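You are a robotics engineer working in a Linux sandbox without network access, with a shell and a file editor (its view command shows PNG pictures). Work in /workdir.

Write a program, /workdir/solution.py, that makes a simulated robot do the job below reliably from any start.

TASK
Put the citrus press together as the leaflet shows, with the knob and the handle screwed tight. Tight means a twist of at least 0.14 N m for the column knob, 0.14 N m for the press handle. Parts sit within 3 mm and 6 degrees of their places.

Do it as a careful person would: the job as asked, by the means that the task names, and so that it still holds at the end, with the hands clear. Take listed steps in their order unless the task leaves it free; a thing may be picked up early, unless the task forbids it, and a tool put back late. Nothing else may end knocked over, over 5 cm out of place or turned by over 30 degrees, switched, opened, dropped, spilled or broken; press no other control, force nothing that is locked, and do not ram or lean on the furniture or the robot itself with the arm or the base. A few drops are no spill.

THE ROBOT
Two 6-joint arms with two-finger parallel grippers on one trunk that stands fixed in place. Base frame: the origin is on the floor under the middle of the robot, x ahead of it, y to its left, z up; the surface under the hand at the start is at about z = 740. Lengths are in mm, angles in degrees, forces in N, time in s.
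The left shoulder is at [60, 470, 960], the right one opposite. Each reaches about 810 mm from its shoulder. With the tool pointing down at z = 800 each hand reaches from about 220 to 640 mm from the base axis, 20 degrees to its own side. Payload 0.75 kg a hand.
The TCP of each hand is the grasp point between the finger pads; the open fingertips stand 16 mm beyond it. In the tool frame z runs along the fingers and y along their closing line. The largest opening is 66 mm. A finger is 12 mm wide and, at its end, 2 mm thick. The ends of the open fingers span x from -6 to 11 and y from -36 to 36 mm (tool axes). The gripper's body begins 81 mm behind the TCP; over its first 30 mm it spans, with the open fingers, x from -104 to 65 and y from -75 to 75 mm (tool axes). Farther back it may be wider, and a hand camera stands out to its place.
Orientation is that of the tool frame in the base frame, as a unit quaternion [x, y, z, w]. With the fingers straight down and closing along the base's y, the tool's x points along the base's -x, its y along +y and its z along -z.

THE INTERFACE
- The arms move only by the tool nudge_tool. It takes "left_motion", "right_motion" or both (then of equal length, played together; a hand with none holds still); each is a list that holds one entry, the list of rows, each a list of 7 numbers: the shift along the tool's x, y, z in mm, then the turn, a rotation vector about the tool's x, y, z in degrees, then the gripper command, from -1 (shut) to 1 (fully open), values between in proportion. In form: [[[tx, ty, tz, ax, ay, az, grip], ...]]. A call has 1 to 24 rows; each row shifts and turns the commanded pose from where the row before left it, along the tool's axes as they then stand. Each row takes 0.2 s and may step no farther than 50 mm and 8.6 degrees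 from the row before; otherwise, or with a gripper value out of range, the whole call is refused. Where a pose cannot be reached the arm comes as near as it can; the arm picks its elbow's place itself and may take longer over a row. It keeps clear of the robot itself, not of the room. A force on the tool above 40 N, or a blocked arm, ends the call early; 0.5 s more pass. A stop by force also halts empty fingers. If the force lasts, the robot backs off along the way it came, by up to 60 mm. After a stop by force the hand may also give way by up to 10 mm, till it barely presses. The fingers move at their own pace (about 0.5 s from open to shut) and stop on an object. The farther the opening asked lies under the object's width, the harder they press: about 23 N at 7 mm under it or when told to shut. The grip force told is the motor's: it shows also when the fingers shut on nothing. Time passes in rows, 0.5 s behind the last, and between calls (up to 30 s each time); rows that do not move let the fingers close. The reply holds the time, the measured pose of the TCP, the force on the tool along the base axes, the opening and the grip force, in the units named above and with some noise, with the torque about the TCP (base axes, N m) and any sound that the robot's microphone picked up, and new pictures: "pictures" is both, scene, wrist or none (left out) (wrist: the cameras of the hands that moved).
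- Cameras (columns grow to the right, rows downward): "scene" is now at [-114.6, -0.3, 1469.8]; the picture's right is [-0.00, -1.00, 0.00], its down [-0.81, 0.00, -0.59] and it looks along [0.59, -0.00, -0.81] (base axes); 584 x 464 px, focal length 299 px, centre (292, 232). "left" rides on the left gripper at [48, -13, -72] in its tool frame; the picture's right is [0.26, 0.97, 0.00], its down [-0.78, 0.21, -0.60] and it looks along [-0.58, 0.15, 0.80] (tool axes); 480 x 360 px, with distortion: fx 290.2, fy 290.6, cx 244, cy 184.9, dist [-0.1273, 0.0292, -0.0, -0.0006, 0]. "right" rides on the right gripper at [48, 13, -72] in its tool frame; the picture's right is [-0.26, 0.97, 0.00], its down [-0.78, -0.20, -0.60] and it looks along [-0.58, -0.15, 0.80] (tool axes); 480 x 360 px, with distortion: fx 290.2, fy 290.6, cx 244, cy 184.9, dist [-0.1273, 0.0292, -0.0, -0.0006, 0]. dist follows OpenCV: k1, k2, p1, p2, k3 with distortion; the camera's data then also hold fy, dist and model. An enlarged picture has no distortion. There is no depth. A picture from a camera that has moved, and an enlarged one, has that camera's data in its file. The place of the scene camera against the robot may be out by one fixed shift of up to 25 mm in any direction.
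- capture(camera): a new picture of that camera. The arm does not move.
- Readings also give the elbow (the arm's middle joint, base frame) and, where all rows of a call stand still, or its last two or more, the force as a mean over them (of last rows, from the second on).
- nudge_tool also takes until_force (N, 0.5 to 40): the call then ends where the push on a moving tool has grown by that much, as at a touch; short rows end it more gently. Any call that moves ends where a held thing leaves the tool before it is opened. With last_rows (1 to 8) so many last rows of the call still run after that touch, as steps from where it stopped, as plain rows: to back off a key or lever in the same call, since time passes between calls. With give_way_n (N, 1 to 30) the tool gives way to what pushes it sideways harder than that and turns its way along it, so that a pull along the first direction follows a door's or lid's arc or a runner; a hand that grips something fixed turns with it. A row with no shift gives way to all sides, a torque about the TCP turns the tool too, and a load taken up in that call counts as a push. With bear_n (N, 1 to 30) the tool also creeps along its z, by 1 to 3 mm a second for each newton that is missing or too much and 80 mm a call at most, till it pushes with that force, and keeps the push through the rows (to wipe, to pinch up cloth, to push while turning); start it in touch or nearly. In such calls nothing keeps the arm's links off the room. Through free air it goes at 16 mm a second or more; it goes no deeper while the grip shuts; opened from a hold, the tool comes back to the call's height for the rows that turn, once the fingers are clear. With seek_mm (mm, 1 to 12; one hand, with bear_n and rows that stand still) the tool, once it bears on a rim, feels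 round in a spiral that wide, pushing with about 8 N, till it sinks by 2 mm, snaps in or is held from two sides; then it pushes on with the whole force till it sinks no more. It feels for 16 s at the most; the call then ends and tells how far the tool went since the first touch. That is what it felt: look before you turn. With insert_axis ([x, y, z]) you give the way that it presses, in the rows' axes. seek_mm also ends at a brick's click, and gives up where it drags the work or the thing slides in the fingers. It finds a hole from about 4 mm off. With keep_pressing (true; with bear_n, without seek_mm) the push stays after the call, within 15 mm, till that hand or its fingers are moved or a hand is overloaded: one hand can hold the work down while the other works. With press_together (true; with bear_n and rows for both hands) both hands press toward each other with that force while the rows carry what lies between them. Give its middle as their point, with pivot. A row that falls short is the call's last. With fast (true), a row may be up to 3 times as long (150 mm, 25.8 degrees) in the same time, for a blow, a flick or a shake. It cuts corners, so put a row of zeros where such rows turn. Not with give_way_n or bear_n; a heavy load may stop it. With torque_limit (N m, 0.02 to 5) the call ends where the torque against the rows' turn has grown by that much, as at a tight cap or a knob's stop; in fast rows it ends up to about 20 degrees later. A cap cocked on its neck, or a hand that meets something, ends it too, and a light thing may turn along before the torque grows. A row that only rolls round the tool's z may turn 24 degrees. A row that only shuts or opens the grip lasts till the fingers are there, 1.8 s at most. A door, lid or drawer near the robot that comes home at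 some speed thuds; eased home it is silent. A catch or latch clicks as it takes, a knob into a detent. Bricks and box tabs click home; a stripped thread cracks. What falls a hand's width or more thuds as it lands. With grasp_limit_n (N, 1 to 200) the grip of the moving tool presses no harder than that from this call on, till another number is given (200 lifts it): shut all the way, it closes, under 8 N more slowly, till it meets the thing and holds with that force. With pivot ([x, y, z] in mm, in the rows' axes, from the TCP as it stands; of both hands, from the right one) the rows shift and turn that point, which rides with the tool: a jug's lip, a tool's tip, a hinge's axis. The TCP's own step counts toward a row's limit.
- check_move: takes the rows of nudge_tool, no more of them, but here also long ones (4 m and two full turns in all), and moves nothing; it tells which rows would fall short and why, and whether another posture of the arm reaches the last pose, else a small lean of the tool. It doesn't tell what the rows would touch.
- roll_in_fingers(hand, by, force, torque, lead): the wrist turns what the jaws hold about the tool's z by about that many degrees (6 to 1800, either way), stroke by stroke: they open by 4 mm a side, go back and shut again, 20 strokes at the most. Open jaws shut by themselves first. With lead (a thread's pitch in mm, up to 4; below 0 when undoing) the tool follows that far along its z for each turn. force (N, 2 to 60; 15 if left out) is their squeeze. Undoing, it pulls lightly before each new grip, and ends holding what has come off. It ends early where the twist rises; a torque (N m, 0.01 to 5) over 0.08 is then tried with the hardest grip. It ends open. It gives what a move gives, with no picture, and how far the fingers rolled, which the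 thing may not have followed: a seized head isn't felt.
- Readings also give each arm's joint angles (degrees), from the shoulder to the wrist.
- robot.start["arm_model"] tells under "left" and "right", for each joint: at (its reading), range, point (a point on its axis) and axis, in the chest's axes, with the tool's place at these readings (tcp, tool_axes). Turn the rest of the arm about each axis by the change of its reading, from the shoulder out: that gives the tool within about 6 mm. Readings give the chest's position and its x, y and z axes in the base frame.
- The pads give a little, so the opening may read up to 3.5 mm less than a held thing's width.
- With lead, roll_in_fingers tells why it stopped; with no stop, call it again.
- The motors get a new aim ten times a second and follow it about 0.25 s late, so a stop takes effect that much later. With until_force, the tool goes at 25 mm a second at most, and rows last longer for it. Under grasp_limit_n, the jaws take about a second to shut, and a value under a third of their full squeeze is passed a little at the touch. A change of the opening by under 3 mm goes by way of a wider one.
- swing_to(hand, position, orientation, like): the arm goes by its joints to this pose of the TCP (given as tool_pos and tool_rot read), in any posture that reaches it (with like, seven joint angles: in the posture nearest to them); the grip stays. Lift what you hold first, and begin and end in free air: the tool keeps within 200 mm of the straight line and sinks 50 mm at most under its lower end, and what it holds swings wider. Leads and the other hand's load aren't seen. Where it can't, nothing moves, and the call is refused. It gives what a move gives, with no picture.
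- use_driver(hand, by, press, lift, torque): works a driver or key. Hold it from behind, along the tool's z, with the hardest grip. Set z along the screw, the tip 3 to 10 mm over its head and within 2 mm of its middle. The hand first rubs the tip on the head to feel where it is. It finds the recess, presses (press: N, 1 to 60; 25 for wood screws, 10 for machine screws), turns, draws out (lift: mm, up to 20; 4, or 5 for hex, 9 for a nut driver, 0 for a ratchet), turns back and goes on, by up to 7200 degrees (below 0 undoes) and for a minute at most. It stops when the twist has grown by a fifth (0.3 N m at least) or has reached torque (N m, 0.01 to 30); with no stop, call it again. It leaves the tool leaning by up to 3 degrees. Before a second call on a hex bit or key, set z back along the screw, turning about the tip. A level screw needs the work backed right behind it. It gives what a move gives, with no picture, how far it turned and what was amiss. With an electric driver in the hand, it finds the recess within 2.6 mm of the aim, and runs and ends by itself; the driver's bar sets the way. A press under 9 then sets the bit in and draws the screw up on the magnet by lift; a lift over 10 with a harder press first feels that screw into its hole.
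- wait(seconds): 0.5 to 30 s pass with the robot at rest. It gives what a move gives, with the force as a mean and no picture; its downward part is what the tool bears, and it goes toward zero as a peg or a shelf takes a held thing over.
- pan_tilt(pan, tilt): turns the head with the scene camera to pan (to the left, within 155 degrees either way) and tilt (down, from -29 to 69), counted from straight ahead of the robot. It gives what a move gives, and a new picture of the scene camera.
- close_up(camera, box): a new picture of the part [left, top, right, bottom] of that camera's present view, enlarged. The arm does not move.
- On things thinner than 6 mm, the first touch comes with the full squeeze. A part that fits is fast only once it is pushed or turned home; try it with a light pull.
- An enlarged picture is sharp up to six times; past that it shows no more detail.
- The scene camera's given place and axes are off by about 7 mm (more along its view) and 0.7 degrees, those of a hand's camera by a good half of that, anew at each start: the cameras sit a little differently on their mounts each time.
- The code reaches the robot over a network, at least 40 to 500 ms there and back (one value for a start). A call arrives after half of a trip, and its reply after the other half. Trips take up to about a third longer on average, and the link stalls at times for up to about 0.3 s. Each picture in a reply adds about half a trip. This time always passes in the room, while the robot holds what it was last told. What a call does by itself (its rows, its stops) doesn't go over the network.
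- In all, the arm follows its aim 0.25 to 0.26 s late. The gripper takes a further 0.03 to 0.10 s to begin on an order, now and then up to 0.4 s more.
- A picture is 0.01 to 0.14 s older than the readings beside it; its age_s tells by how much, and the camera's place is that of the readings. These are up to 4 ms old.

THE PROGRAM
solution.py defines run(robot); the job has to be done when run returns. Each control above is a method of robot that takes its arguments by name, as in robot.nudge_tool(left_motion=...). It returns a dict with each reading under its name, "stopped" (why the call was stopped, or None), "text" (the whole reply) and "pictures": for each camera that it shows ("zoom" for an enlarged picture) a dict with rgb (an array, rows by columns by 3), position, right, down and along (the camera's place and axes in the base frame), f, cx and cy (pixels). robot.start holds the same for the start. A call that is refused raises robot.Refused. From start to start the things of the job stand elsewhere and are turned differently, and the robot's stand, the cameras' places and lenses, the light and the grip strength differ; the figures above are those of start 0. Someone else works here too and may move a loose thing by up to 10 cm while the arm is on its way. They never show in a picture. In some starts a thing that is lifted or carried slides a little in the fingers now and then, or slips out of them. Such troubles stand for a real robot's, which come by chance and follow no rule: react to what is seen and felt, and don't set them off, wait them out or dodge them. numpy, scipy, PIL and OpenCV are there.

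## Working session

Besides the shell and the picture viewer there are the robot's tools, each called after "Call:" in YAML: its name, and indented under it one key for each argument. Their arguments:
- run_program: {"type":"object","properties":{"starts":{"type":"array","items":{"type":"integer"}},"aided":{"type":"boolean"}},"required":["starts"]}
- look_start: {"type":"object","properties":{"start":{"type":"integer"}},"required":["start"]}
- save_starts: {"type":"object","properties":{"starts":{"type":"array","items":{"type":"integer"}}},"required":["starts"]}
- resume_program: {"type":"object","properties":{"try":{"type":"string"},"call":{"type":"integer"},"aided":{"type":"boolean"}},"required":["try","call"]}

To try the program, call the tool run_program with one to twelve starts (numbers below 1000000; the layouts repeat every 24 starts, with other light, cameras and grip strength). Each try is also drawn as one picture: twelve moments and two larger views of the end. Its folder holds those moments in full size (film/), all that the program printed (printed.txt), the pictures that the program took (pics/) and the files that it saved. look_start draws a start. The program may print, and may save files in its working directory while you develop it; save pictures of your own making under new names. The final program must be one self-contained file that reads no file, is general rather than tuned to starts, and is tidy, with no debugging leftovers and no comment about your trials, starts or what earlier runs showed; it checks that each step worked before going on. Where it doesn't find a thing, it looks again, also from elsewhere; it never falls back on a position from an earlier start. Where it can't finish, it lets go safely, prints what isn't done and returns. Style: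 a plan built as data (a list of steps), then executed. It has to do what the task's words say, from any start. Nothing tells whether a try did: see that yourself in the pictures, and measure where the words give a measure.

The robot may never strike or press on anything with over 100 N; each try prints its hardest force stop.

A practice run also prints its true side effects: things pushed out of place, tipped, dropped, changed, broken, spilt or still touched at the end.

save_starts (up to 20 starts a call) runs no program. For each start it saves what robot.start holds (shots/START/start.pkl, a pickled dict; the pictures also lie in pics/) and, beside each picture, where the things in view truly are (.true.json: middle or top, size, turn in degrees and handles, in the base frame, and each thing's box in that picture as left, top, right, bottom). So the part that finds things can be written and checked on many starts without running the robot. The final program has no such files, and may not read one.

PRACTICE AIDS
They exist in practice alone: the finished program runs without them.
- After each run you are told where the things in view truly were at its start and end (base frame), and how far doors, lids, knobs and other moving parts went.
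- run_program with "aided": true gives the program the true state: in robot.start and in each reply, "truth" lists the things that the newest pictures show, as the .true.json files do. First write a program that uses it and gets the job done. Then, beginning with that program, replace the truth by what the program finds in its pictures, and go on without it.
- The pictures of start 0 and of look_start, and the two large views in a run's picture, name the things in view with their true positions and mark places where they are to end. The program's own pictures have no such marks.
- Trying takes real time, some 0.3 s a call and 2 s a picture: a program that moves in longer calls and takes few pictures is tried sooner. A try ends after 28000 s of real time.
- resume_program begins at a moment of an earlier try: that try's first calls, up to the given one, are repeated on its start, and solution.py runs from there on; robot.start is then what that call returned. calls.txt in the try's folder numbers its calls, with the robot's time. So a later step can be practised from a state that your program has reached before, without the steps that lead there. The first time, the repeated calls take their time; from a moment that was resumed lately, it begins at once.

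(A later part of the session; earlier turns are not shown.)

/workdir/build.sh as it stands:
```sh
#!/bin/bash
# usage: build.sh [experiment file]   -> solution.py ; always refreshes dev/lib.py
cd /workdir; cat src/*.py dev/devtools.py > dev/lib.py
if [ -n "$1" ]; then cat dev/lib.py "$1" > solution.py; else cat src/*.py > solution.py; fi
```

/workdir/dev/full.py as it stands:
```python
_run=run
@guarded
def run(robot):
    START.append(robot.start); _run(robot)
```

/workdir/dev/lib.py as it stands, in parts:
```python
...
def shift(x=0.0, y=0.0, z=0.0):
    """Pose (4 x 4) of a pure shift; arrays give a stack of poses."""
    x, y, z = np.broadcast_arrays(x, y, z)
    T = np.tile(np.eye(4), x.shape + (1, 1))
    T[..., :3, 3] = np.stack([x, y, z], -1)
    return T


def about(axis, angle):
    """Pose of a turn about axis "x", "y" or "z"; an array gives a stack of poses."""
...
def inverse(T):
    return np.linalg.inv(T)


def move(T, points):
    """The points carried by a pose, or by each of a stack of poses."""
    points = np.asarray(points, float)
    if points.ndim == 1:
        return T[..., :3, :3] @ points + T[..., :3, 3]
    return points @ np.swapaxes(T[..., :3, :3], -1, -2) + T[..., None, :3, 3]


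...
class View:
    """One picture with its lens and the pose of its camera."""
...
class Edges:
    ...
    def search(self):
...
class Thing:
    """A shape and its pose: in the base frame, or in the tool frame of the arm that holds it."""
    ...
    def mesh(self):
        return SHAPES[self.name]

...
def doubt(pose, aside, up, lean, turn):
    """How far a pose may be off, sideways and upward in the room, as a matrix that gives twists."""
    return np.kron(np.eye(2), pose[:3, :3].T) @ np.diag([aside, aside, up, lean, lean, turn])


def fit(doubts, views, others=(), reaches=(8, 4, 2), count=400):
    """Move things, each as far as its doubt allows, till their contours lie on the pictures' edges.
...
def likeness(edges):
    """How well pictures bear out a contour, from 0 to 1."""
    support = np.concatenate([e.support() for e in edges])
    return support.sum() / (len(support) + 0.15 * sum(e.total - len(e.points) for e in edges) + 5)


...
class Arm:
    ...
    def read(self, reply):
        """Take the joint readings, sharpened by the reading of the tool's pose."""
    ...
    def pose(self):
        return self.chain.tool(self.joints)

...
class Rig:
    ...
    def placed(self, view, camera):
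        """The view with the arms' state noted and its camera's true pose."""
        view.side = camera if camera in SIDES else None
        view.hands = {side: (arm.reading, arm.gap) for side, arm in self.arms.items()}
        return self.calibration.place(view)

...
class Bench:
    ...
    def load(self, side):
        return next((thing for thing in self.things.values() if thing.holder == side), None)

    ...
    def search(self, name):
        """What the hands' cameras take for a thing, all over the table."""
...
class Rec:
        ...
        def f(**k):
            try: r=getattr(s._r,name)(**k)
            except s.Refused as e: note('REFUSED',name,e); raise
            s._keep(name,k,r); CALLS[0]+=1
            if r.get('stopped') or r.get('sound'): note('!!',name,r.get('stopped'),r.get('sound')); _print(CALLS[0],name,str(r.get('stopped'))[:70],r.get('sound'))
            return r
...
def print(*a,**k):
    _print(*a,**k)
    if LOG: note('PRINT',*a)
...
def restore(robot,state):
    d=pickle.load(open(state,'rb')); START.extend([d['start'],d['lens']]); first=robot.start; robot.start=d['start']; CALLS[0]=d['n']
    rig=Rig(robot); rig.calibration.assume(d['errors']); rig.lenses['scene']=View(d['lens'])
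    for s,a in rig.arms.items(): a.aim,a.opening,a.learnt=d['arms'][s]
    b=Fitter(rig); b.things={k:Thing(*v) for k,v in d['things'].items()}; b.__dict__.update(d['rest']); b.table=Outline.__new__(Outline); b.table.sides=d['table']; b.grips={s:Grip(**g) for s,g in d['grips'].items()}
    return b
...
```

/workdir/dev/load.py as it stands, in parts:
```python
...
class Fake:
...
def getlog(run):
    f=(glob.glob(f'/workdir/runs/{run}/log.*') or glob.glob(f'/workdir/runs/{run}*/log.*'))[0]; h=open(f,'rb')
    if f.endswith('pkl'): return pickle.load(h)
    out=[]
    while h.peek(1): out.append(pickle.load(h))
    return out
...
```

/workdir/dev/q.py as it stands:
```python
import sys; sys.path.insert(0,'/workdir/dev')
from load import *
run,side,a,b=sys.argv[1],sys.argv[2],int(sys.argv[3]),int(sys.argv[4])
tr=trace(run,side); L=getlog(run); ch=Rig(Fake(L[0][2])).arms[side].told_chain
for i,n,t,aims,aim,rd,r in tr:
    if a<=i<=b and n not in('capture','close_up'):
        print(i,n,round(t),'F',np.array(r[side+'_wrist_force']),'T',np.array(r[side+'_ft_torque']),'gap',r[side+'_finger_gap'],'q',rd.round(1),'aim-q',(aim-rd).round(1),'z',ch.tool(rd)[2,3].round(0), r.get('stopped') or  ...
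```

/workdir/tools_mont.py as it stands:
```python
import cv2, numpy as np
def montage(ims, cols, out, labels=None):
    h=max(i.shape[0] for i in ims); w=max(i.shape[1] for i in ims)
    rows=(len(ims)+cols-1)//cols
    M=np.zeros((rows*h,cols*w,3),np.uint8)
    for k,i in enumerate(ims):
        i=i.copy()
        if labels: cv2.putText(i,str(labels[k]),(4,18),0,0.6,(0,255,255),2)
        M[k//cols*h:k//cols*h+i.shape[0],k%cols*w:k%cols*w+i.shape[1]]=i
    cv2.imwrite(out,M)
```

```bash
cd /workdir && python3 dev/q.py 031_start17 right 1140 1600 | awk 'NR<10 || NR%40<4' | cut -c1-170; grep -n "knob_on\|knob_tight" runs/031_start8/notes.txt
```

```text
1141 nudge_tool 2042 F [0.7 0.4 0.3] T [ 0.01 -0.02  0.01] gap 52.1 q [ 34.1  49.6  39.8  45.4  34.3 -53. ] aim-q [ 0.1 -1.5 -0.7 -0.2 -0.   0.3] z 1035.0 
1142 nudge_tool 2043 F [14.   9.1  0.9] T [-0.2   0.15  0.21] gap 52.1 q [ 34.2  49.9  39.8  45.3  34.2 -52.9] aim-q [-0.  -1.7 -0.7 -0.1  0.1  0.3] z 1031.0 
1143 nudge_tool 2046 F [-6.7 -4.7 -0.3] T [ 0.18 -0.19 -0.21] gap 33.2 q [ 34.   49.9  39.6  44.9  34.6 -52.7] aim-q [ 0.2 -1.7 -0.5  0.3 -0.3  0.1] z 1032.0 
1144 nudge_tool 2050 F [-15.9 -18.    0.3] T [ 0.24 -0.1   0.14] gap 33.2 q [ 43.7  46.4  46.5 -32.4  24.2  33.5] aim-q [ 0.2 -0.4 -0.8 -0.1  0.   0.1] z 1031.0 
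1145 nudge_tool 2051 F [2.  1.1 0.9] T [ 0.19 -0.09  0.15] gap 51.5 q [ 43.7  46.4  46.6 -33.1  24.1  34.1] aim-q [ 0.2 -0.4 -0.9  0.6  0.1 -0.5] z 1031.0 
1146 nudge_tool 2055 F [-3.8 -1.5 -0.9] T [-0.01 -0.06 -0.03] gap 51.5 q [ 34.1  50.3  39.2  45.1  34.9 -52.5] aim-q [ 0.1 -2.1 -0.1  0.1 -0.5 -0.1] z 1029.0 
1147 nudge_tool 2058 F [-0.3 -1.  -0.4] T [ 0.1   0.02 -0.08] gap 33.0 q [ 34.   50.2  39.1  45.1  34.9 -52.6] aim-q [ 0.2 -2.1 -0.1  0.1 -0.5 -0.1] z 1030.0 
1148 nudge_tool 2061 F [-13.2 -15.9   0.4] T [ 0.17 -0.18  0.13] gap 33.0 q [ 43.6  46.4  46.7 -32.3  24.   33.5] aim-q [ 0.3 -0.5 -1.  -0.2  0.1  0.1] z 1029.0 
1149 nudge_tool 2063 F [ 2.5  1.4 -0.6] T [ 0.19 -0.06  0.12] gap 53.0 q [ 43.7  46.4  46.9 -33.1  23.8  34.2] aim-q [ 0.2 -0.5 -1.1  0.6  0.3 -0.6] z 1029.0 
1180 nudge_tool 2149 F [7.5 4.6 0.2] T [ 0.06  0.01 -0.05] gap 52.9 q [ 34.2  50.1  39.1  45.3  34.3 -53.1] aim-q [-0.  -2.1  0.3 -0.1 -0.   0.2] z 1035.0 
1181 nudge_tool 2150 F [-13.3  -7.9  -3.8] T [ 0.16 -0.12 -0.11] gap 52.9 q [ 34.1  50.   39.   44.5  34.9 -52.1] aim-q [-0.  -2.   0.4  0.7 -0.6 -0.7] z 1034.0 
1182 nudge_tool 2152 F [ 0.1  0.1 -1.4] T [0.07 0.   0.  ] gap 52.9 q [ 34.2  50.   39.2  44.3  34.5 -52.1] aim-q [-0.  -2.   0.3  1.  -0.3 -0.8] z 1034.0 
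1183 nudge_tool 2154 F [-1.2 -1.2 -0.7] T [ 0.1  -0.04 -0.08] gap 52.9 q [ 34.2  50.   39.2  44.3  34.5 -52.1] aim-q [-0.  -2.   0.4  1.1 -0.2 -0.8] z 1034.0 
1223 nudge_tool 2248 F [-15.  -18.1   0.4] T [ 0.26 -0.06  0.14] gap 32.8 q [ 43.7  46.3  47.2 -32.7  23.6  33.8] aim-q [ 0.2 -0.6 -0.8  0.2  0.1 -0.4] z 1027.0 
1224 nudge_tool 2250 F [2.7 4.2 1.5] T [-0.15  0.24 -0.17] gap 52.6 q [ 43.7  46.3  47.2 -33.6  23.6  35. ] aim-q [ 0.2 -0.6 -0.8  1.1  0.2 -1.6] z 1028.0 
1225 nudge_tool 2254 F [6.6 2.4 0.1] T [-0.14  0.09  0.16] gap 52.6 q [ 34.1  50.   40.   45.7  34.2 -53.7] aim-q [ 0.  -2.  -0.4 -0.2  0.   0.5] z 1029.0 
1226 nudge_tool 2256 F [-3.1 -0.7  0. ] T [ 0.2  -0.17 -0.2 ] gap 32.9 q [ 34.1  49.9  40.4  45.6  33.9 -53.5] aim-q [ 0.1 -1.9 -0.8 -0.1  0.3  0.2] z 1027.0 
1263 nudge_tool 2355 F [-6.9 -2.8 -2.9] T [ 0.04 -0.14 -0.1 ] gap 52.2 q [ 34.3  49.9  39.9  45.2  34.2 -53.1] aim-q [-0.2 -1.7 -0.8  0.1  0.3 -0. ] z 1030.0 
1264 wait 2356 F [-5.5 -2.4 -1.9] T [ 0.07 -0.04 -0.02] gap 52.2 q [ 34.3  49.9  39.9  45.2  34.2 -53. ] aim-q [-0.2 -1.7 -0.7  0.2  0.3 -0.1] z 1030.0 
1268 nudge_tool 2359 F [ 1.1  1.3 -0.7] T [-0.03 -0.04 -0.04] gap 52.2 q [ 34.3  50.2  39.5  44.5  34.4 -52.3] aim-q [-0.1 -2.  -0.1  0.6 -0.1 -0.6] z 1029.0 
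1269 nudge_tool 2362 F [ 6.   2.8 -1.2] T [-0.09  0.11  0.15] gap 32.5 q [ 34.1  50.2  39.4  44.7  34.2 -52.6] aim-q [ 0.  -2.  -0.   0.4  0.1 -0.2] z 1030.0 
1306 nudge_tool 2469 F [12.7  7.2  1.8] T [-0.16  0.19  0.21] gap 32.8 q [ 34.1  50.3  39.3  44.4  34.5 -52.4] aim-q [ 0.1 -2.1 -0.1  0.5 -0.2 -0.3] z 1028.0 
1307 nudge_tool 2473 F [-14.  -18.    0.1] T [ 0.26 -0.07  0.19] gap 32.8 q [ 43.7  46.9  46.  -32.3  24.8  33.5] aim-q [ 0.2 -0.8 -0.4 -0.7 -0.4  0.5] z 1026.0 
1308 nudge_tool 2475 F [4.8 4.4 2.1] T [-0.17  0.17 -0.19] gap 53.0 q [ 43.8  46.9  46.  -33.1  24.8  34.6] aim-q [ 0.2 -0.8 -0.4  0.1 -0.3 -0.7] z 1027.0 
1309 nudge_tool 2478 F [14.   7.9  2.4] T [-0.13  0.11  0.17] gap 53.0 q [ 34.2  50.1  39.9  45.4  34.1 -53.4] aim-q [-0.  -1.9 -0.6 -0.4  0.2  0.6] z 1029.0 
1349 nudge_tool 2577 F [2.7 2.5 0.2] T [ 0.16 -0.08  0.16] gap 52.5 q [ 43.8  46.7  46.3 -34.1  24.4  35.2] aim-q [ 0.2 -0.8 -0.1  0.5 -0.2 -0.7] z 1028.0 
1350 nudge_tool 2580 F [-0.2 -0.9 -1.5] T [0.05 0.02 0.03] gap 52.5 q [ 34.2  50.2  39.7  45.   34.1 -52.9] aim-q [-0.  -2.2  0.3  0.2 -0.2 -0.2] z 1028.0 
1351 nudge_tool 2582 F [ 1.1 -0.4  0.2] T [-0.03 -0.06 -0.07] gap 32.4 q [ 34.1  50.2  39.7  44.9  34.1 -52.8] aim-q [ 0.  -2.2  0.3  0.3 -0.2 -0.2] z 1029.0 
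1352 nudge_tool 2586 F [-10.8 -15.4  -0.3] T [ 0.25 -0.06  0.17] gap 32.2 q [ 43.7  46.8  46.1 -32.6  24.5  34.1] aim-q [ 0.3 -0.9  0.2 -0.9 -0.3  0.4] z 1028.0 
1392 nudge_tool 2687 F [-11.5 -14.5  -0.8] T [ 0.34 -0.08  0.19] gap 32.6 q [ 43.7  46.8  46.4 -33.2  24.4  34.7] aim-q [ 0.2 -1.2  0.8 -0.6 -0.5  0.1] z 1026.0 
1393 nudge_tool 2689 F [2.5 3.4 0.3] T [-0.12  0.16 -0.16] gap 52.7 q [ 43.8  46.8  46.5 -34.   24.4  35.9] aim-q [ 0.2 -1.2  0.7  0.2 -0.5 -1. ] z 1027.0 
1394 nudge_tool 2693 F [-11.4  -6.7  -2.5] T [ 0.04 -0.21 -0.19] gap 52.7 q [ 34.2  50.   40.1  45.   33.8 -52.9] aim-q [-0.1 -2.2  0.8  1.  -0.3 -1.1] z 1028.0 
1395 nudge_tool 2695 F [-2.9 -1.8  0.9] T [-0.12 -0.04  0.  ] gap 32.5 q [ 34.2  50.   40.   45.   33.8 -52.9] aim-q [-0.1 -2.2  0.8  1.  -0.3 -1.1] z 1029.0 
1432 nudge_tool 2798 F [13.2  6.2  2.9] T [-0.24  0.13  0.16] gap 33.0 q [ 34.1  49.8  40.8  45.3  33.5 -53.3] aim-q [ 0.  -2.1  0.7  1.  -0.2 -1.1] z 1026.0 
1433 nudge_tool 2802 F [ -9.  -14.3   0.3] T [ 0.3  -0.11  0.21] gap 32.8 q [ 43.6  46.6  46.8 -33.   24.2  34.1] aim-q [ 0.3 -1.2  1.  -0.7 -0.7  0.5] z 1025.0 
1434 nudge_tool 2804 F [-3.1 -4.4 -0.7] T [ 0.13 -0.08  0.08] gap 52.9 q [ 43.7  46.6  46.8 -33.7  24.4  34.7] aim-q [ 0.2 -1.2  1.   0.  -0.9 -0.1] z 1025.0 
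1435 nudge_tool 2808 F [-9.5 -5.6 -3.3] T [ 0.06 -0.19 -0.14] gap 52.9 q [ 34.3  50.   40.4  44.9  33.8 -53.1] aim-q [-0.2 -2.3  1.1  1.4 -0.5 -1.2] z 1026.0 
1475 nudge_tool 2908 F [10.8  6.4  2. ] T [-0.19  0.1   0.22] gap 52.6 q [ 34.2  49.6  41.3  45.5  32.8 -53.1] aim-q [-0.1 -2.3  1.   1.1 -0.3 -1.5] z 1026.0 
1476 nudge_tool 2910 F [-5.9 -3.7 -2.2] T [ 0.17 -0.12 -0.18] gap 52.6 q [ 34.4  49.6  41.5  45.2  32.8 -53.3] aim-q [-0.3 -2.3  0.8  1.4 -0.3 -1.3] z 1024.0 
1477 nudge_tool 2912 F [15.4  8.9  0.9] T [0.   0.22 0.21] gap 52.6 q [ 34.3  50.   41.1  45.3  33.  -52.7] aim-q [-0.2 -2.7  1.3  1.3 -0.5 -1.9] z 1022.0 
1478 nudge_tool 2913 F [-1.4 -0.7 -2.2] T [ 0.06 -0.03 -0.07] gap 52.6 q [ 34.3  49.9  41.2  45.1  33.  -52.8] aim-q [-0.2 -2.7  1.2  1.5 -0.5 -1.8] z 1022.0 
1518 nudge_tool 3016 F [-2.9 -3.7 -0.5] T [ 0.19 -0.05  0.11] gap 52.8 q [ 43.7  46.5  47.1 -34.8  24.6  35.9] aim-q [ 0.2 -1.   1.3 -0.8 -1.2  0.9] z 1024.0 
1519 nudge_tool 3020 F [9.2 6.6 0. ] T [-0.12  0.04  0.07] gap 52.8 q [ 34.3  49.5  41.8  45.2  32.5 -53.1] aim-q [-0.2 -2.6  1.3  1.6 -0.7 -1.7] z 1023.0 
1520 nudge_tool 3022 F [ 1.1  0.9 -0.1] T [-0.09  0.21  0.17] gap 32.7 q [ 34.   49.5  41.7  45.   32.8 -52.7] aim-q [ 0.1 -2.5  1.5  1.8 -1.1 -2.1] z 1023.0 
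1521 nudge_tool 3026 F [-11.3 -16.3  -1.2] T [ 0.2  -0.13  0.24] gap 32.7 q [ 43.6  46.8  46.9 -33.6  24.6  34.8] aim-q [ 0.4 -1.3  1.6 -2.  -1.1  2. ] z 1022.0 
1558 nudge_tool 3121 F [-9.7 -5.4 -2.3] T [ 0.16 -0.14 -0.17] gap 51.9 q [ 34.2  49.2  42.1  45.4  32.6 -53.3] aim-q [-0.1 -2.4  1.6  1.9 -1.3 -1.9] z 1024.0 
1559 nudge_tool 3124 F [-6.8 -4.1 -0.5] T [ 0.13 -0.12 -0.18] gap 33.1 q [ 34.1  49.3  41.9  44.4  32.6 -52.3] aim-q [ 0.  -2.4  1.8  2.9 -1.2 -2.9] z 1025.0 
1560 nudge_tool 3128 F [-14.6 -20.3   0.3] T [ 0.21 -0.09  0.11] gap 33.1 q [ 43.5  46.5  47.2 -33.1  24.5  34.2] aim-q [ 0.4 -1.   1.4 -2.3 -1.3  2.5] z 1023.0 
1561 nudge_tool 3130 F [4.4 4.5 1.7] T [-0.09  0.21 -0.16] gap 51.7 q [ 43.6  46.5  47.2 -33.8  24.6  34.9] aim-q [ 0.4 -1.   1.4 -1.6 -1.5  1.8] z 1023.0 
203:626 1127s STATE knob_on
252:853 1727s STATE knob_tight
```

```bash
cd /workdir && cat > dev/atgrip.py <<'E'
import sys,glob,re,numpy as np,collections
np.set_printoptions(precision=2,suppress=True,linewidth=220)
G=collections.defaultdict(list);A=collections.defaultdict(list);E=collections.defaultdict(list)
for run in sys.argv[1:]:
  for d in sorted(glob.glob(f'runs/{run}_*')):
    part=None
    for l in open(d+'/notes.txt'):
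        m=re.search(r'PLAN (\w+)',l)
        if m: part=m[1]; first=True
        for key,D in(('at grip',G),('s aim',A),('s entry',E)):
            m=re.search(key+r' \[(.*)\]',l)
            if m: D[part].append([float(x) for x in m[1].split()][:3])
for p in G:
    g=np.array(G[p]);a=np.array(A[p]);e=np.array(E[p]); print(p.ljust(9),len(g),'grip mean',g.mean(0),'rms',np.sqrt((g**2).mean(0)),'| aim',len(a),a.mean(0),np.sqrt((a**2).mean(0)),'| entry',e.mean(0),np.sqrt((e**2).mean(0)))
E
python3 dev/atgrip.py 030 031
```

```text
sleeve    26 grip mean [0.16 0.25 0.03] rms [0.6  0.55 0.47] | aim 39 [ 0.21 -0.04 -0.85] [0.74 0.6  1.86] | entry [ 0.48 -0.22  3.12] [0.78 0.66 5.79]
cup       24 grip mean [-0.18  0.26  0.05] rms [0.51 0.61 0.38] | aim 24 [-0.11 -0.03 -0.83] [0.83 0.77 1.43] | entry [0.7  0.02 2.69] [0.87 0.82 2.71]
bracket   30 grip mean [-0.3   0.12  0.03] rms [0.83 0.53 0.5 ] | aim 39 [ 0.14  0.05 -0.7 ] [0.74 0.56 2.01] | entry [ 0.43 -0.14  3.  ] [0.77 0.55 4.76]
funnel    22 grip mean [-0.07 -0.25  0.17] rms [0.6  0.51 0.45] | aim 22 [-0.59 -0.34 -1.25] [0.9  0.74 1.75] | entry [ 0.03 -0.21 -0.83] [0.59 0.65 1.56]
strainer  23 grip mean [ 0.04  0.09 -0.19] rms [0.53 0.58 0.47] | aim 21 [-0.04  0.   -0.58] [0.54 0.7  1.71] | entry [ 0.01 -0.01 -0.98] [0.59 0.53 1.42]
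spring    22 grip mean [ 0.02 -0.23  0.05] rms [0.49 0.41 0.44] | aim 20 [ 0.36 -0.06 -1.05] [0.77 0.46 2.28] | entry [-0.16 -0.24 -0.8 ] [0.54 0.43 1.68]
head      26 grip mean [-0.17 -0.01 -0.02] rms [0.62 0.47 0.51] | aim 45 [ 0.1   0.04 -2.38] [0.81 0.73 3.14] | entry [0.39 0.26 3.19] [0.86 1.09 6.22]
knob      25 grip mean [ 0.21  0.08 -0.19] rms [0.61 0.52 0.52] | aim 20 [ 0.36  0.04 -0.2 ] [0.94 0.71 1.69] | entry [0.44 0.24 3.5 ] [0.57 0.54 3.69]
handle    19 grip mean [ 0.48 -0.15 -0.37] rms [2.07 1.39 1.36] | aim 27 [-0.23 -0.09 -1.14] [1.55 1.03 2.86] | entry [-0.26  0.28  3.66] [1.79 0.76 4.36]
```

```bash
cd /workdir && cat dev/replay.py dev/r1.py dev/k1.py | head -80; cat src/40_fit.py; cat dev/ed.py
```

```text
"""replay a run with its own solution.py up to a call and pickle the bench state: replay.py RUN CALL"""
import sys,pickle,importlib.util,os
run,N=sys.argv[1],int(sys.argv[2]); d=f'/workdir/runs/{run}'
spec=importlib.util.spec_from_file_location('sol',d+'/solution.py'); S=importlib.util.module_from_spec(spec); sys.modules['sol']=S; spec.loader.exec_module(S)
from load import getlog
L=getlog(run)
class Stop(BaseException): pass
class R:
    class Refused(Exception): pass
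    start=L[0][2]; i=0
    def __getattr__(s,name):
        def f(**k):
            if s.i>=N: raise Stop
            s.i+=1; assert L[s.i][0]==name,(s.i,name,L[s.i][0]); return L[s.i][2]
        return f
os.system('rm -rf /workdir/tmp/rep'); os.makedirs('/workdir/tmp/rep'); os.chdir('/workdir/tmp/rep')
B=[]; init=S.Fitter.__init__
def keep(s,rig): init(s,rig); B.append(s)
S.Fitter.__init__=keep
rec=S.Rec(R()); S.START.append(rec.start)
try: S._run(rec)
except Stop: pass
os.chdir(d); S.note_state(B[0],f'c{N}'); print('saved',f'c{N}')
from load import *
def bench(run,state):
    LOG=getlog(run); b=restore(Fake(LOG[0][2]),f'/workdir/runs/{run}/state_{state}.pkl')
    for n,k,r in LOG[:CALLS[0]+1]:
        if 'left_tool_pos' in r:
            for a in b.arms.values(): a.read(r)
    return b
if __name__=='__main__':
    b=bench('025_start14','c103'); b.park=lambda *a:None
    h,_=b.plan(PLAN[0]); print(h.postures); sp=b.space(h.side); q=h.postures[0]; a=b.arms[h.side]
    print(a.joints,sp.room(q,56,None,40),sp.room(a.joints,56,None,40)); print(a.chain.tool(q)); print({k:b.middle(t) for k,t in b.things.items()})
    for p in joint_way(a.joints,q)[::3]: print(p,np.array(sp.room(p,56,None,40)))
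from load import *
import lib
def views_of(run,state,calls):
    LOG=getlog(run); b=restore(Fake(LOG[0][2]),f'/workdir/runs/{run}/state_{state}.pkl'); rig=b.rig; out={}
    for i,(n,k,r) in enumerate(LOG):
        if 'left_tool_pos' in r:
            for a in rig.arms.values(): a.read(r)
        if i in calls:
            for cam,p in r.get('pictures',{}).items(): out[i]=rig.placed(View(p),k['camera'])
    return b,out
if __name__=='__main__':
    data=[]
    for run in ('025_start1','025_start3','025_start0'):
        n=[int(l.split()[0]) for l in open(f'/workdir/runs/{run}/notes.txt') if 'sight knob' in l and l.split('like')[1].split()[0].count('/')==2][3:5]
        for c in n:
            b,v=views_of(run,'head_on',range(c-2,c+1)); data.append((b,list(v.values())))
    print(len(data))
    def make(p):
        rs,zs,rk,z0,z1,rt,h,rb=p
        return Mesh([lathe([(0,0),(rs,0),(rs,zs),(rb,zs),(rk,z0),(rk,z1),(rt,h),(0,h)])])
    for b,v in data:
        head=b.things['head']; k=Thing('knob',head.pose@shift(-.5,0,54)); b.things['knob']=k
        fit({k:doubt(k.pose,3,3,2,1),head:doubt(head.pose,2,1,.5,.5)},v,b.things.values(),(12,6,3,2))
    def score(p,show=False):
        SHAPES['knob']=make(p); s=[]; ims=[]
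        for b,v in data:
            k=Thing('knob',b.things['knob'].pose); head=Thing('head',b.things['head'].pose)
            e=fit({k:doubt(k.pose,3,3,2,1),head:doubt(head.pose,2,1,.5,.5)},v,[],(4,2),250); s.append(likeness(e[k]))
            if show: ims+=[draw([x],400) for x in e[k]]; print(to_twist(inverse(head.pose)@k.pose),likeness(e[k]),likeness(e[head]))
        if show: sheet(ims[:12],4,'/workdir/tmp/a.png')
        return np.mean(s)
    for prof in ([(11.8,0),(11.8,14),(15,14),(16,15.4),(16,26.6),(14.8,28.4),(0,28.4)],[(11.8,0),(11.8,14.6),(16,14.6),(16,28),(0,28)],
        [(11.8,0),(11.8,14.3),(15.4,14.3),(16,15.4),(16,26.4),(14.8,28.2),(0,28.2)],[(11.8,0),(11.8,14.3),(15.4,14.3),(16,15.4),(16,26.8),(15.2,28.2),(0,28.2)],[(11.4,0),(11.8,1),(11.8,14.1),(15.2,14.1),(16,15.4),(16,26.6),(15,28.3),(0,28.3)]):
        make=lambda p: Mesh([lathe([(0,0),*p])]); print(score(prof))
    score(prof,True)
# ---------------------------------------------------------------- fitting shapes to pictures

class Edges:
    """A shape's contour points in one view, and the picture's edges found beside them."""

    def __init__(self, view, camera, mesh, pose, screens, reach, count):
        self.seen = inverse(camera) @ pose
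        points, along, source, outline = mesh.contour(view, self.seen, count)
        pixels = view.pixels(move(self.seen, points))
        shown = view.inside(pixels, 4)
        for screen, where in screens:
            back = inverse(where)
            shown[shown] = ~screen.hides(move(back, camera[:3, 3]), move(back @ pose, points[shown]))
        self.view, self.total = view, len(points)
        self.points, self.pixels = points[shown], pixels[shown]
        self.source, self.outline = source[shown], outline[shown]
        self.along = unit(view.pixels(move(self.seen, self.points + 0.1 * along[shown])) - self.pixels)
        self.across = self.along[:, ::-1] * [1, -1]
        self.steps = np.arange(-reach - 1.5, reach + 1.6, 0.5)
        self.strength = np.zeros((len(self.points), len(self.steps)))
        self.found = self.strength + self.steps
        if len(self.points):
            self.search()

    def search(self):
        line = self.pixels[:, None] + self.steps[:, None] * self.across[:, None]
        slope = [sum(self.view.sample(image, line + d * self.along[:, None]) for d in (-1, 0, 1)) / 3
                 for image in self.view.slopes]
        cross, beside = (np.linalg.norm(np.einsum("knsc,nk->nsc", slope, v), axis=-1)
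                         for v in (self.across, self.along))
        before, after = np.roll(cross, 1, 1), np.roll(cross, -1, 1)
        peak = (cross > before) & (cross >= after) & (cross > 2 * beside) & self.view.inside(line)
        peak[:, [0, -1]] = False
        faint = 0.07 * self.view.sample(self.view.light, line).mean(-1) + 0.002
        self.strength = peak * cross ** 2 / (cross ** 2 + faint ** 2)
        self.found += peak * 0.25 * (after - before) / np.maximum(2 * cross - before - after, 1e-9)

    def offsets(self, local):
        """How far the points, given in the camera's axes, have come from where they were sampled."""
        return ((self.view.pixels(local) - self.pixels) * self.across).sum(-1)

    def pull(self, offsets, width):
        """Each point's distance to the edges near it, and the trust that this deserves."""
        gap = self.found - offsets[:, None]
        vote = self.strength ** 2 * np.exp(-0.5 * (gap / width) ** 2)
        total = vote.sum(1)
        return (vote * gap).sum(1) / (total + 1e-9), total / (total + 0.15)

    def support(self, width=1.0):
        """For each point, how clearly the picture has an edge right there."""
        return (self.strength * np.exp(-0.5 * (self.found / width) ** 2)).max(1)


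@dataclass(eq=False)
class Thing:
    """A shape and its pose: in the base frame, or in the tool frame of the arm that holds it."""

    name: str
    pose: np.ndarray
    holder: str = None
    score: float = 0.0      # how well the pictures bore it out when it was found

    @property
    def mesh(self):
        return SHAPES[self.name]

    def frame(self, view):
        return np.eye(4) if self.holder is None else view.frames[self.holder][2]

    def where(self, view):
        return self.frame(view) @ self.pose


def screens(view, things):
    """Meshes and poses of all that may hide something in this view."""
    found = [(thing.mesh, thing.where(view)) for thing in things]
    for side, frames in view.frames.items():
        found += arm_pieces(frames, view.hands[side][1])[:2 if side == view.side else 4]
    return found


def doubt(pose, aside, up, lean, turn):
    """How far a pose may be off, sideways and upward in the room, as a matrix that gives twists."""
    return np.kron(np.eye(2), pose[:3, :3].T) @ np.diag([aside, aside, up, lean, lean, turn])


def fit(doubts, views, others=(), reaches=(8, 4, 2), count=400):
    """Move things, each as far as its doubt allows, till their contours lie on the pictures' edges.

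    Each camera may give a little too, so that what one picture shows side by side is measured
    more finely than the calibration would allow. Returns each thing's edges in each view.
    """
    things = list(doubts)
    cameras = [view.pose for view in views]
    give = [np.diag([1.0] * 3 + [0.15] * 3 if view.side else [1.0] * 3 + [0.03] * 3) for view in views]
    prior = 4 * np.linalg.inv(block_diag(*[d @ d.T for d in [*doubts.values(), *give]]))
    anchors = inverse(np.array([thing.pose for thing in things] + cameras))
    probes = np.array([from_twist(d) for d in 0.01 * np.eye(6)])

    def find_edges(reach):
        return {(i, j): Edges(view, cameras[j], thing.mesh, thing.where(view),
                              screens(view, {*things, *others} - {thing}), reach, count)
                for i, thing in enumerate(things) for j, view in enumerate(views)}

    for reach in reaches:
        found = {key: edges for key, edges in find_edges(reach).items() if len(edges.points)}
        for width in np.geomspace(0.7 * reach, max(0.6, 0.2 * reach), 5):
            known = prior.copy()
            drive = -prior @ to_twist(anchors @ [*[thing.pose for thing in things], *cameras]).ravel()
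            for (i, j), edges in found.items():
                seen = inverse(cameras[j]) @ things[i].where(views[j])
                offsets = edges.offsets(move(np.concatenate([[seen], seen @ probes, inverse(probes) @ seen]), edges.points))
                gap, trust = edges.pull(offsets[0], width)
                slope = (offsets[1:] - offsets[0]) / 0.01
                weighted = slope * trust / (0.7 + 0.5 * width) ** 2
                index = np.r_[6 * i + np.arange(6), 6 * (len(things) + j) + np.arange(6)]
                known[np.ix_(index, index)] += weighted @ slope.T
                drive[index] += weighted @ gap
            steps = [from_twist(step) for step in np.linalg.solve(known, drive).reshape(-1, 6)]
            for thing, step in zip(things, steps):
                thing.pose = thing.pose @ step
            cameras = [camera @ step for camera, step in zip(cameras, steps[len(things):])]
    found = find_edges(reaches[-1])
    return {thing: [found[i, j] for j in range(len(views))] for i, thing in enumerate(things)}


import glob
def sub(f,a,b):
    f=glob.glob(f'/workdir/src/{f}*')[0]; s=open(f).read(); assert s.count(a)==1,(f,a,s.count(a)); open(f,'w').write(s.replace(a,b))
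def between(f,a,z,b):
    f=glob.glob(f'/workdir/src/{f}*')[0]; s=open(f).read(); assert s.count(a)==1,(f,a,s.count(a)); i=s.index(a); j=s.index(z,i+1) if z else len(s); open(f,'w').write(s[:i]+b+s[j:])
```

```bash
cd /workdir && ./build.sh dev/full.py && cat > dev/c1.py <<'E'
from load import *
import lib,re
def grab(run):
    notes=open(f'/workdir/runs/{run}/notes.txt').read()
    S=re.findall(r'^(\d+) \d+s sight strainer \[([^\]]*)\].*like (\S+)',notes,re.M)[-3:]
    LOG=getlog(run); b=restore(Fake(LOG[0][2]),f'/workdir/runs/{run}/state_strainer_on.pkl'); rig=b.rig; out=[]; t={}; views={}; tr={}
    want={int(c)-k for c,_,l in S for k in range(l.count('/')+1)}
    for i,(n,k,r) in enumerate(LOG):
        for x in r.get('truth',[]): t[x['name']]=x
        if 'left_tool_pos' in r:
            for a in rig.arms.values(): a.read(r)
        if i in want:
            for cam,p in r.get('pictures',{}).items(): views[i]=rig.placed(View(p),k['camera'])
            tr[i]=dict(t)
    for c,m,l in S:
        c=int(c); T=tr[c]; B=T['press base']; a=np.radians(B['yaw']-90); R=np.array([[np.cos(a),np.sin(a)],[-np.sin(a),np.cos(a)]])
        true={k:R@(np.array(T[n]['centre'][:2])-B['centre'][:2])+[60.5-95,0] for k,n in (('strainer','strainer cone'),('funnel','juice funnel'))}
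        out.append(dict(run=run,call=c,misfit=np.array(m.split(),float),views=[views[c-k] for k in range(l.count('/'),-1,-1)],true=true,things={k:(x.name,x.pose) for k,x in b.things.items()}))
    return out
if __name__=='__main__':
    D=[]
    for d in sorted(glob.glob('/workdir/runs/03[01]_*')):
        if os.path.exists(d+'/state_strainer_on.pkl'): D.append(grab(os.path.basename(d)))
    pickle.dump(D,open('/workdir/tmp/c1.pkl','wb')); print(len(D))
E
cd dev && time python3 c1.py; ls -la ../tmp/c1.pkl
```

```text
21
-rw-r--r-- 1 agent agent 105827398 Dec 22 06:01 ../tmp/c1.pkl
real	1m45.563s
user	1m36.155s
sys	0m5.024s
```

```bash
cd /workdir && cat > dev/c2.py <<'E'
from load import *
import lib
D=pickle.load(open('/workdir/tmp/c1.pkl','rb'))
def est(d,mode):
    th={k:Thing(*v) for k,v in d['things'].items()}; base=th['base']; s=th['strainer']; m=d['misfit']
    s.pose=th['funnel'].pose@shift(m[0],m[1],38.5+m[2]); D_={s:doubt(s.pose,3,3,3,5)}
    nominal=base.pose@shift(0,0,106); ref=None
    if mode=='alone': ref=lambda: base.pose
    if mode=='bracket': br=th['bracket']; br.pose=nominal; D_[br]=doubt(br.pose,2,1,.3,.3); ref=lambda: br.pose@shift(z=-106)
    if mode=='bracket2': br=th['bracket']; br.pose=nominal@about('y',1); D_[br]=doubt(br.pose,2,1,.3,1); ref=lambda: br.pose@shift(z=-106)
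    if mode=='base': D_[base]=doubt(base.pose,2,1,.3,.3); ref=lambda: base.pose
    if mode=='funnel': f=th['funnel']; D_[f]=doubt(f.pose,2,1,.3,.3); ref=lambda: f.pose@shift(-95,0,-80)
    e=fit(D_,d['views'],th.values(),(8,4,2))
    p=move(inverse(ref())@s.pose,s.mesh.middle)
    if mode=='bracket2': p=move(inverse(br.pose)@s.pose,s.mesh.middle); p[0]+=0.0175*p[2]
    return p[:2]-[95,0],[likeness(x) for x in e.values()]
for mode in sys.argv[1:]:
    for k,name in ((1,'in hand low'),(2,'after')):
        r=[est(d[k],mode) for d in D]; P=np.array([x[0] for x in r]); T=np.array([d[k]['true']['strainer']-(d[k]['true']['funnel'] if mode=='funnel' else 0) for d in D]); e=P-T
        print(mode.ljust(9),name.ljust(12),'bias',e.mean(0),'sd',e.std(0),'truth sd',T.std(0),'like',np.mean([x[1] for x in r],0),np.min([x[1] for x in r],0),flush=True)
print(np.array([d[1]['true']['strainer'] for d in D]).T,np.array([d[2]['true']['strainer'] for d in D]).T,sep='\n')
E
cd dev && (python3 c2.py alone bracket bracket2 > ../tmp/o1 & python3 c2.py base funnel > ../tmp/o2; wait; head -6 ../tmp/o1; cat ../tmp/o2)
```

```text
alone     in hand low  bias [-0.66 -0.11] sd [0.93 0.57] truth sd [1.09 0.99] like [0.5] [0.27]
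alone     after        bias [-0.36 -0.23] sd [0.9  0.59] truth sd [1.37 1.26] like [0.54] [0.3]
bracket   in hand low  bias [-0.38 -0.09] sd [0.49 0.57] truth sd [1.09 0.99] like [0.5  0.46] [0.25 0.32]
bracket   after        bias [-0.26 -0.28] sd [0.6  0.51] truth sd [1.37 1.26] like [0.54 0.53] [0.31 0.38]
bracket2  in hand low  bias [ 0.13 -0.13] sd [0.52 0.57] truth sd [1.09 0.99] like [0.5  0.48] [0.3  0.36]
bracket2  after        bias [ 0.22 -0.28] sd [0.49 0.46] truth sd [1.37 1.26] like [0.54 0.56] [0.34 0.37]
base      in hand low  bias [0.49 0.08] sd [0.8  0.59] truth sd [1.09 0.99] like [0.5  0.41] [0.25 0.25]
base      after        bias [ 0.6  -0.19] sd [0.65 0.52] truth sd [1.37 1.26] like [0.54 0.47] [0.34 0.28]
funnel    in hand low  bias [-0.84 -0.38] sd [0.45 0.5 ] truth sd [0.73 0.65] like [0.49 0.54] [0.3  0.44]
funnel    after        bias [-0.58 -0.27] sd [0.7  0.46] truth sd [0.88 0.72] like [0.54 0.59] [0.32 0.49]
[[-1.45  0.5  -0.49  1.5   0.72  0.5   0.49  1.72 -0.49 -0.14  0.5   0.5  -1.52 -0.37  0.86  0.56 -1.5   2.5   1.61  2.    0.5 ]
 [ 2.42 -1.    0.19  1.    0.91  1.   -0.61 -0.42 -0.41 -0.38  2.   -1.    1.15 -0.03 -0.08  0.17 -0.   -0.   -1.11  0.29  2.  ]]
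[[-1.45  1.5  -0.49  1.5  -0.14 -0.5  -0.54  2.96  0.51 -1.12 -0.5  -0.5  -1.56  0.8   0.86 -1.49 -1.5   2.5   0.61  1.01  2.5 ]
 [ 2.42 -1.    0.19 -0.   -0.22 -0.   -2.59  1.45 -0.39 -0.22  1.   -2.    2.15 -1.93 -0.08 -0.73 -1.   -0.   -1.16  0.45  1.  ]]
```

```bash
cd /workdir && cat > dev/c3.py <<'E'
import glob,re,numpy as np
np.set_printoptions(precision=2,suppress=True,linewidth=220)
for part in('cup','funnel','strainer'):
    R=[]
    for d in sorted(glob.glob('runs/03[01]_*')):
        L=open(d+'/notes.txt').read().split('\n'); k=[i for i,l in enumerate(L) if f'STATE {part}_on' in l]
        if not k: continue
        k=k[0]; v=lambda l: np.array(re.search(r'\[([^\]]*)\]',l)[1].split(),float)
        if 'slide' in L[k-2] and 'sight' in L[k-3]: low,sl,af=v(L[k-3]),v(L[k-2]),v(L[k-1])
        elif 'sight' in L[k-2]: low=v(L[k-2]); sl=-low; af=v(L[k-1])
        else: continue
        plan=[l for l in L[:k] if 'PLAN' in l][-1].split()[4]
        R.append([*low[:2],*-sl[:2],*af[:2],sl[2]]); 
        if part!='cup': print(d[5:].ljust(12),plan.ljust(7),low[:3],-sl[:2],sl[2],af[:2],af[:2]+sl[:2])
    R=np.array(R); print(part,'mean',R.mean(0),'sd',R.std(0),'release shift',(R[:,4:6]-R[:,2:4]).mean(0),(R[:,4:6]-R[:,2:4]).std(0))
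E
python3 dev/c3.py
```

```text
cup mean [-0.79  0.05 -0.79  0.05 -0.41 -0.2   0.47] sd [0.53 0.78 0.53 0.78 0.74 0.92 0.33] release shift [ 0.38 -0.24] [0.67 0.56]
030_start10  L30w3   [-0.3  0.5  3.3] [-0.5  1.3] 2.3 [-0.5  1.5] [0.  0.2]
030_start13  R24w3   [ 0.8 -0.5  3.8] [-0.8 -1.3] 2.3 [-0.5 -1.1] [0.3 0.2]
030_start14  R42w3   [-0.2  0.2  5.6] [-0.6  0.4] 3.0 [-0.4  0.2] [ 0.2 -0.2]
030_start16  R30w3   [-0.1 -0.4  5.6] [-1.3  0.4] 1.9 [-0.7  0.3] [ 0.6 -0.1]
030_start2   R12w3   [0.4 0.5 5.4] [-0.6 -0.1] 2.8 [-0.4  0.1] [0.2 0.2]
030_start21  R30w3   [ 0.7 -0.4  3.7] [-0.5 -1. ] 2.5 [ 0.  -1.5] [ 0.5 -0.5]
030_start4   R42w3   [-1.  -1.2  4.2] [-1.5 -1.7] 1.9 [ 0.7 -1. ] [2.2 0.7]
030_start6   R30w3   [-0.4 -0.4  5.7] [-1.  -0.8] 1.8 [-1.2 -0.5] [-0.2  0.3]
030_start7   R30w3   [ 0.2 -1.4  7.6] [-0.1 -0.7] 2.5 [ 0.8 -1.3] [ 0.9 -0.6]
031_start0   R30w3   [-0.5  0.7  2.3] [-0.8  0.3] 1.8 [-1.   0.3] [-0.2  0. ]
031_start1   R12w3   [ 0.2 -0.8  3.9] [-0.7  0.1] 2.2 [-0.9  0.6] [-0.2  0.5]
031_start11  R30w3   [0.4 0.8 2.7] [-0.2 -0.7] 2.6 [ 0.  -1.2] [ 0.2 -0.5]
031_start14  R42w3   [-0.2 -0.4  1. ] [-1.1 -0.4] 2.5 [ 0.  -0.1] [1.1 0.3]
031_start17  R36w3   [-0.8 -0.5  5.1] [-0.9 -1.3] 2.9 [-0.1 -1. ] [0.8 0.3]
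031_start23  R12w3   [ 0.9 -0.3  3.9] [0.3 0.4] 2.4 [0.2 0.2] [-0.1 -0.2]
031_start3   R30w3   [0.2 1.1 0.7] [-0.2  0.1] 2.4 [-0.7 -0.1] [-0.5 -0.2]
031_start5   L24w3   [1.1 0.5 5.1] [-0.2 -0.5] 0.0 [-1.1 -0.3] [-0.9  0.2]
031_start7   R30w3   [0.4 0.8 3.9] [ 1.  -0.2] 2.1 [ 0.3 -0.8] [-0.7 -0.6]
031_start8   R24w3   [ 0.5 -0.4  4.4] [-0.9 -0.8] 0.6 [-0.9 -0. ] [0.  0.8]
031_start9   R42w3   [0.7 0.7 5.3] [-0.6  0.1] 2.3 [-0.1 -1.6] [ 0.5 -1.7]
funnel mean [ 0.15 -0.05 -0.56 -0.32 -0.32 -0.36  2.14] sd [0.56 0.69 0.55 0.72 0.56 0.79 0.7 ] release shift [ 0.23 -0.05] [0.68 0.55]
030_start10  R36w46  [-1.   0.5  4.2] [-0.7  0.6] 4.4 [-0.8  0.9] [-0.1  0.3]
030_start13  R24w46  [-0.2 -1.1  4.9] [ 0.5 -1.3] 4.1 [ 0.1 -0.9] [-0.4  0.4]
030_start14  L24w46  [-0.   0.2  5.1] [-0.4  0.4] 3.2 [-0.2  0. ] [ 0.2 -0.4]
030_start16  R36w46  [-0.9  0.3  5.9] [-0.6 -0.1] 2.8 [-0.1  0.1] [0.5 0.2]
030_start18  R36w46  [0.2 0.8 3.2] [-0.8 -0.5] 3.6 [-0.6 -0.5] [0.2 0. ]
030_start2   R12w46  [0.3 0.5 5.2] [-0.8 -0.7] 3.8 [-1.2 -0.3] [-0.4  0.4]
030_start21  R36w46  [ 0.4 -0.6  5.6] [-0.5 -1.4] 3.0 [-0.5 -1.4] [0. 0.]
030_start4   R48w46  [-0.2  0.5  0.9] [-0.9 -0.5] 2.5 [ 1.8 -0.3] [2.7 0.2]
030_start6   R24w46  [-0.   0.3  2.3] [ 0.8 -0.4] 2.7 [ 1.  -0.1] [0.2 0.3]
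031_start0   R30w46  [-0.  -1.2  3.6] [ 0.  -1.2] 3.6 [-0.9 -1.1] [-0.9  0.1]
031_start1   R12w46  [0.7 0.  5.3] [-1.1 -1.2] 3.4 [-1.3 -0.4] [-0.2  0.8]
031_start11  R30w46  [-0.5 -0.2  5. ] [-1.1 -1.4] 3.5 [-1.2 -0.8] [-0.1  0.6]
031_start14  L24w46  [-0.2  0.7  5.8] [-1.   1.9] 5.1 [-0.3  1.3] [ 0.7 -0.6]
031_start17  R36w46  [-0.6 -0.3  5.7] [ 0.2 -1.1] 3.6 [ 0.3 -1.4] [ 0.1 -0.3]
031_start18  R36w46  [ 0.4 -0.1  4. ] [-0.2 -0.4] 3.2 [-0.1 -0.3] [0.1 0.1]
031_start23  R12w46  [-0.4 -0.1  4. ] [-1.3 -1.3] 3.4 [-1.4 -0.1] [-0.1  1.2]
031_start3   R30w46  [-0.8 -1.1  4.3] [-1.  -1.2] 3.2 [-1.2 -0.2] [-0.2  1. ]
031_start5   L0w46   [ 0.2 -0.2  4.4] [-0.2  0.9] 4.1 [-0.1  0.9] [0.1 0. ]
031_start7   R30w46  [ 1.1 -0.9  3.7] [-0.1 -1.5] 3.5 [-0.6 -1.3] [-0.5  0.2]
031_start8   R24w46  [ 0.7 -0.6  4.9] [ 0.1 -0.9] 3.0 [ 0.1 -0.1] [0.  0.8]
031_start9   R36w46  [0.2 0.6 5. ] [1.5 0.4] 4.8 [ 1.  -0.1] [-0.5 -0.5]
strainer mean [-0.03 -0.1  -0.36 -0.52 -0.3  -0.29  3.55] sd [0.54 0.61 0.69 0.89 0.82 0.71 0.65] release shift [0.07 0.23] [0.68 0.46]
```

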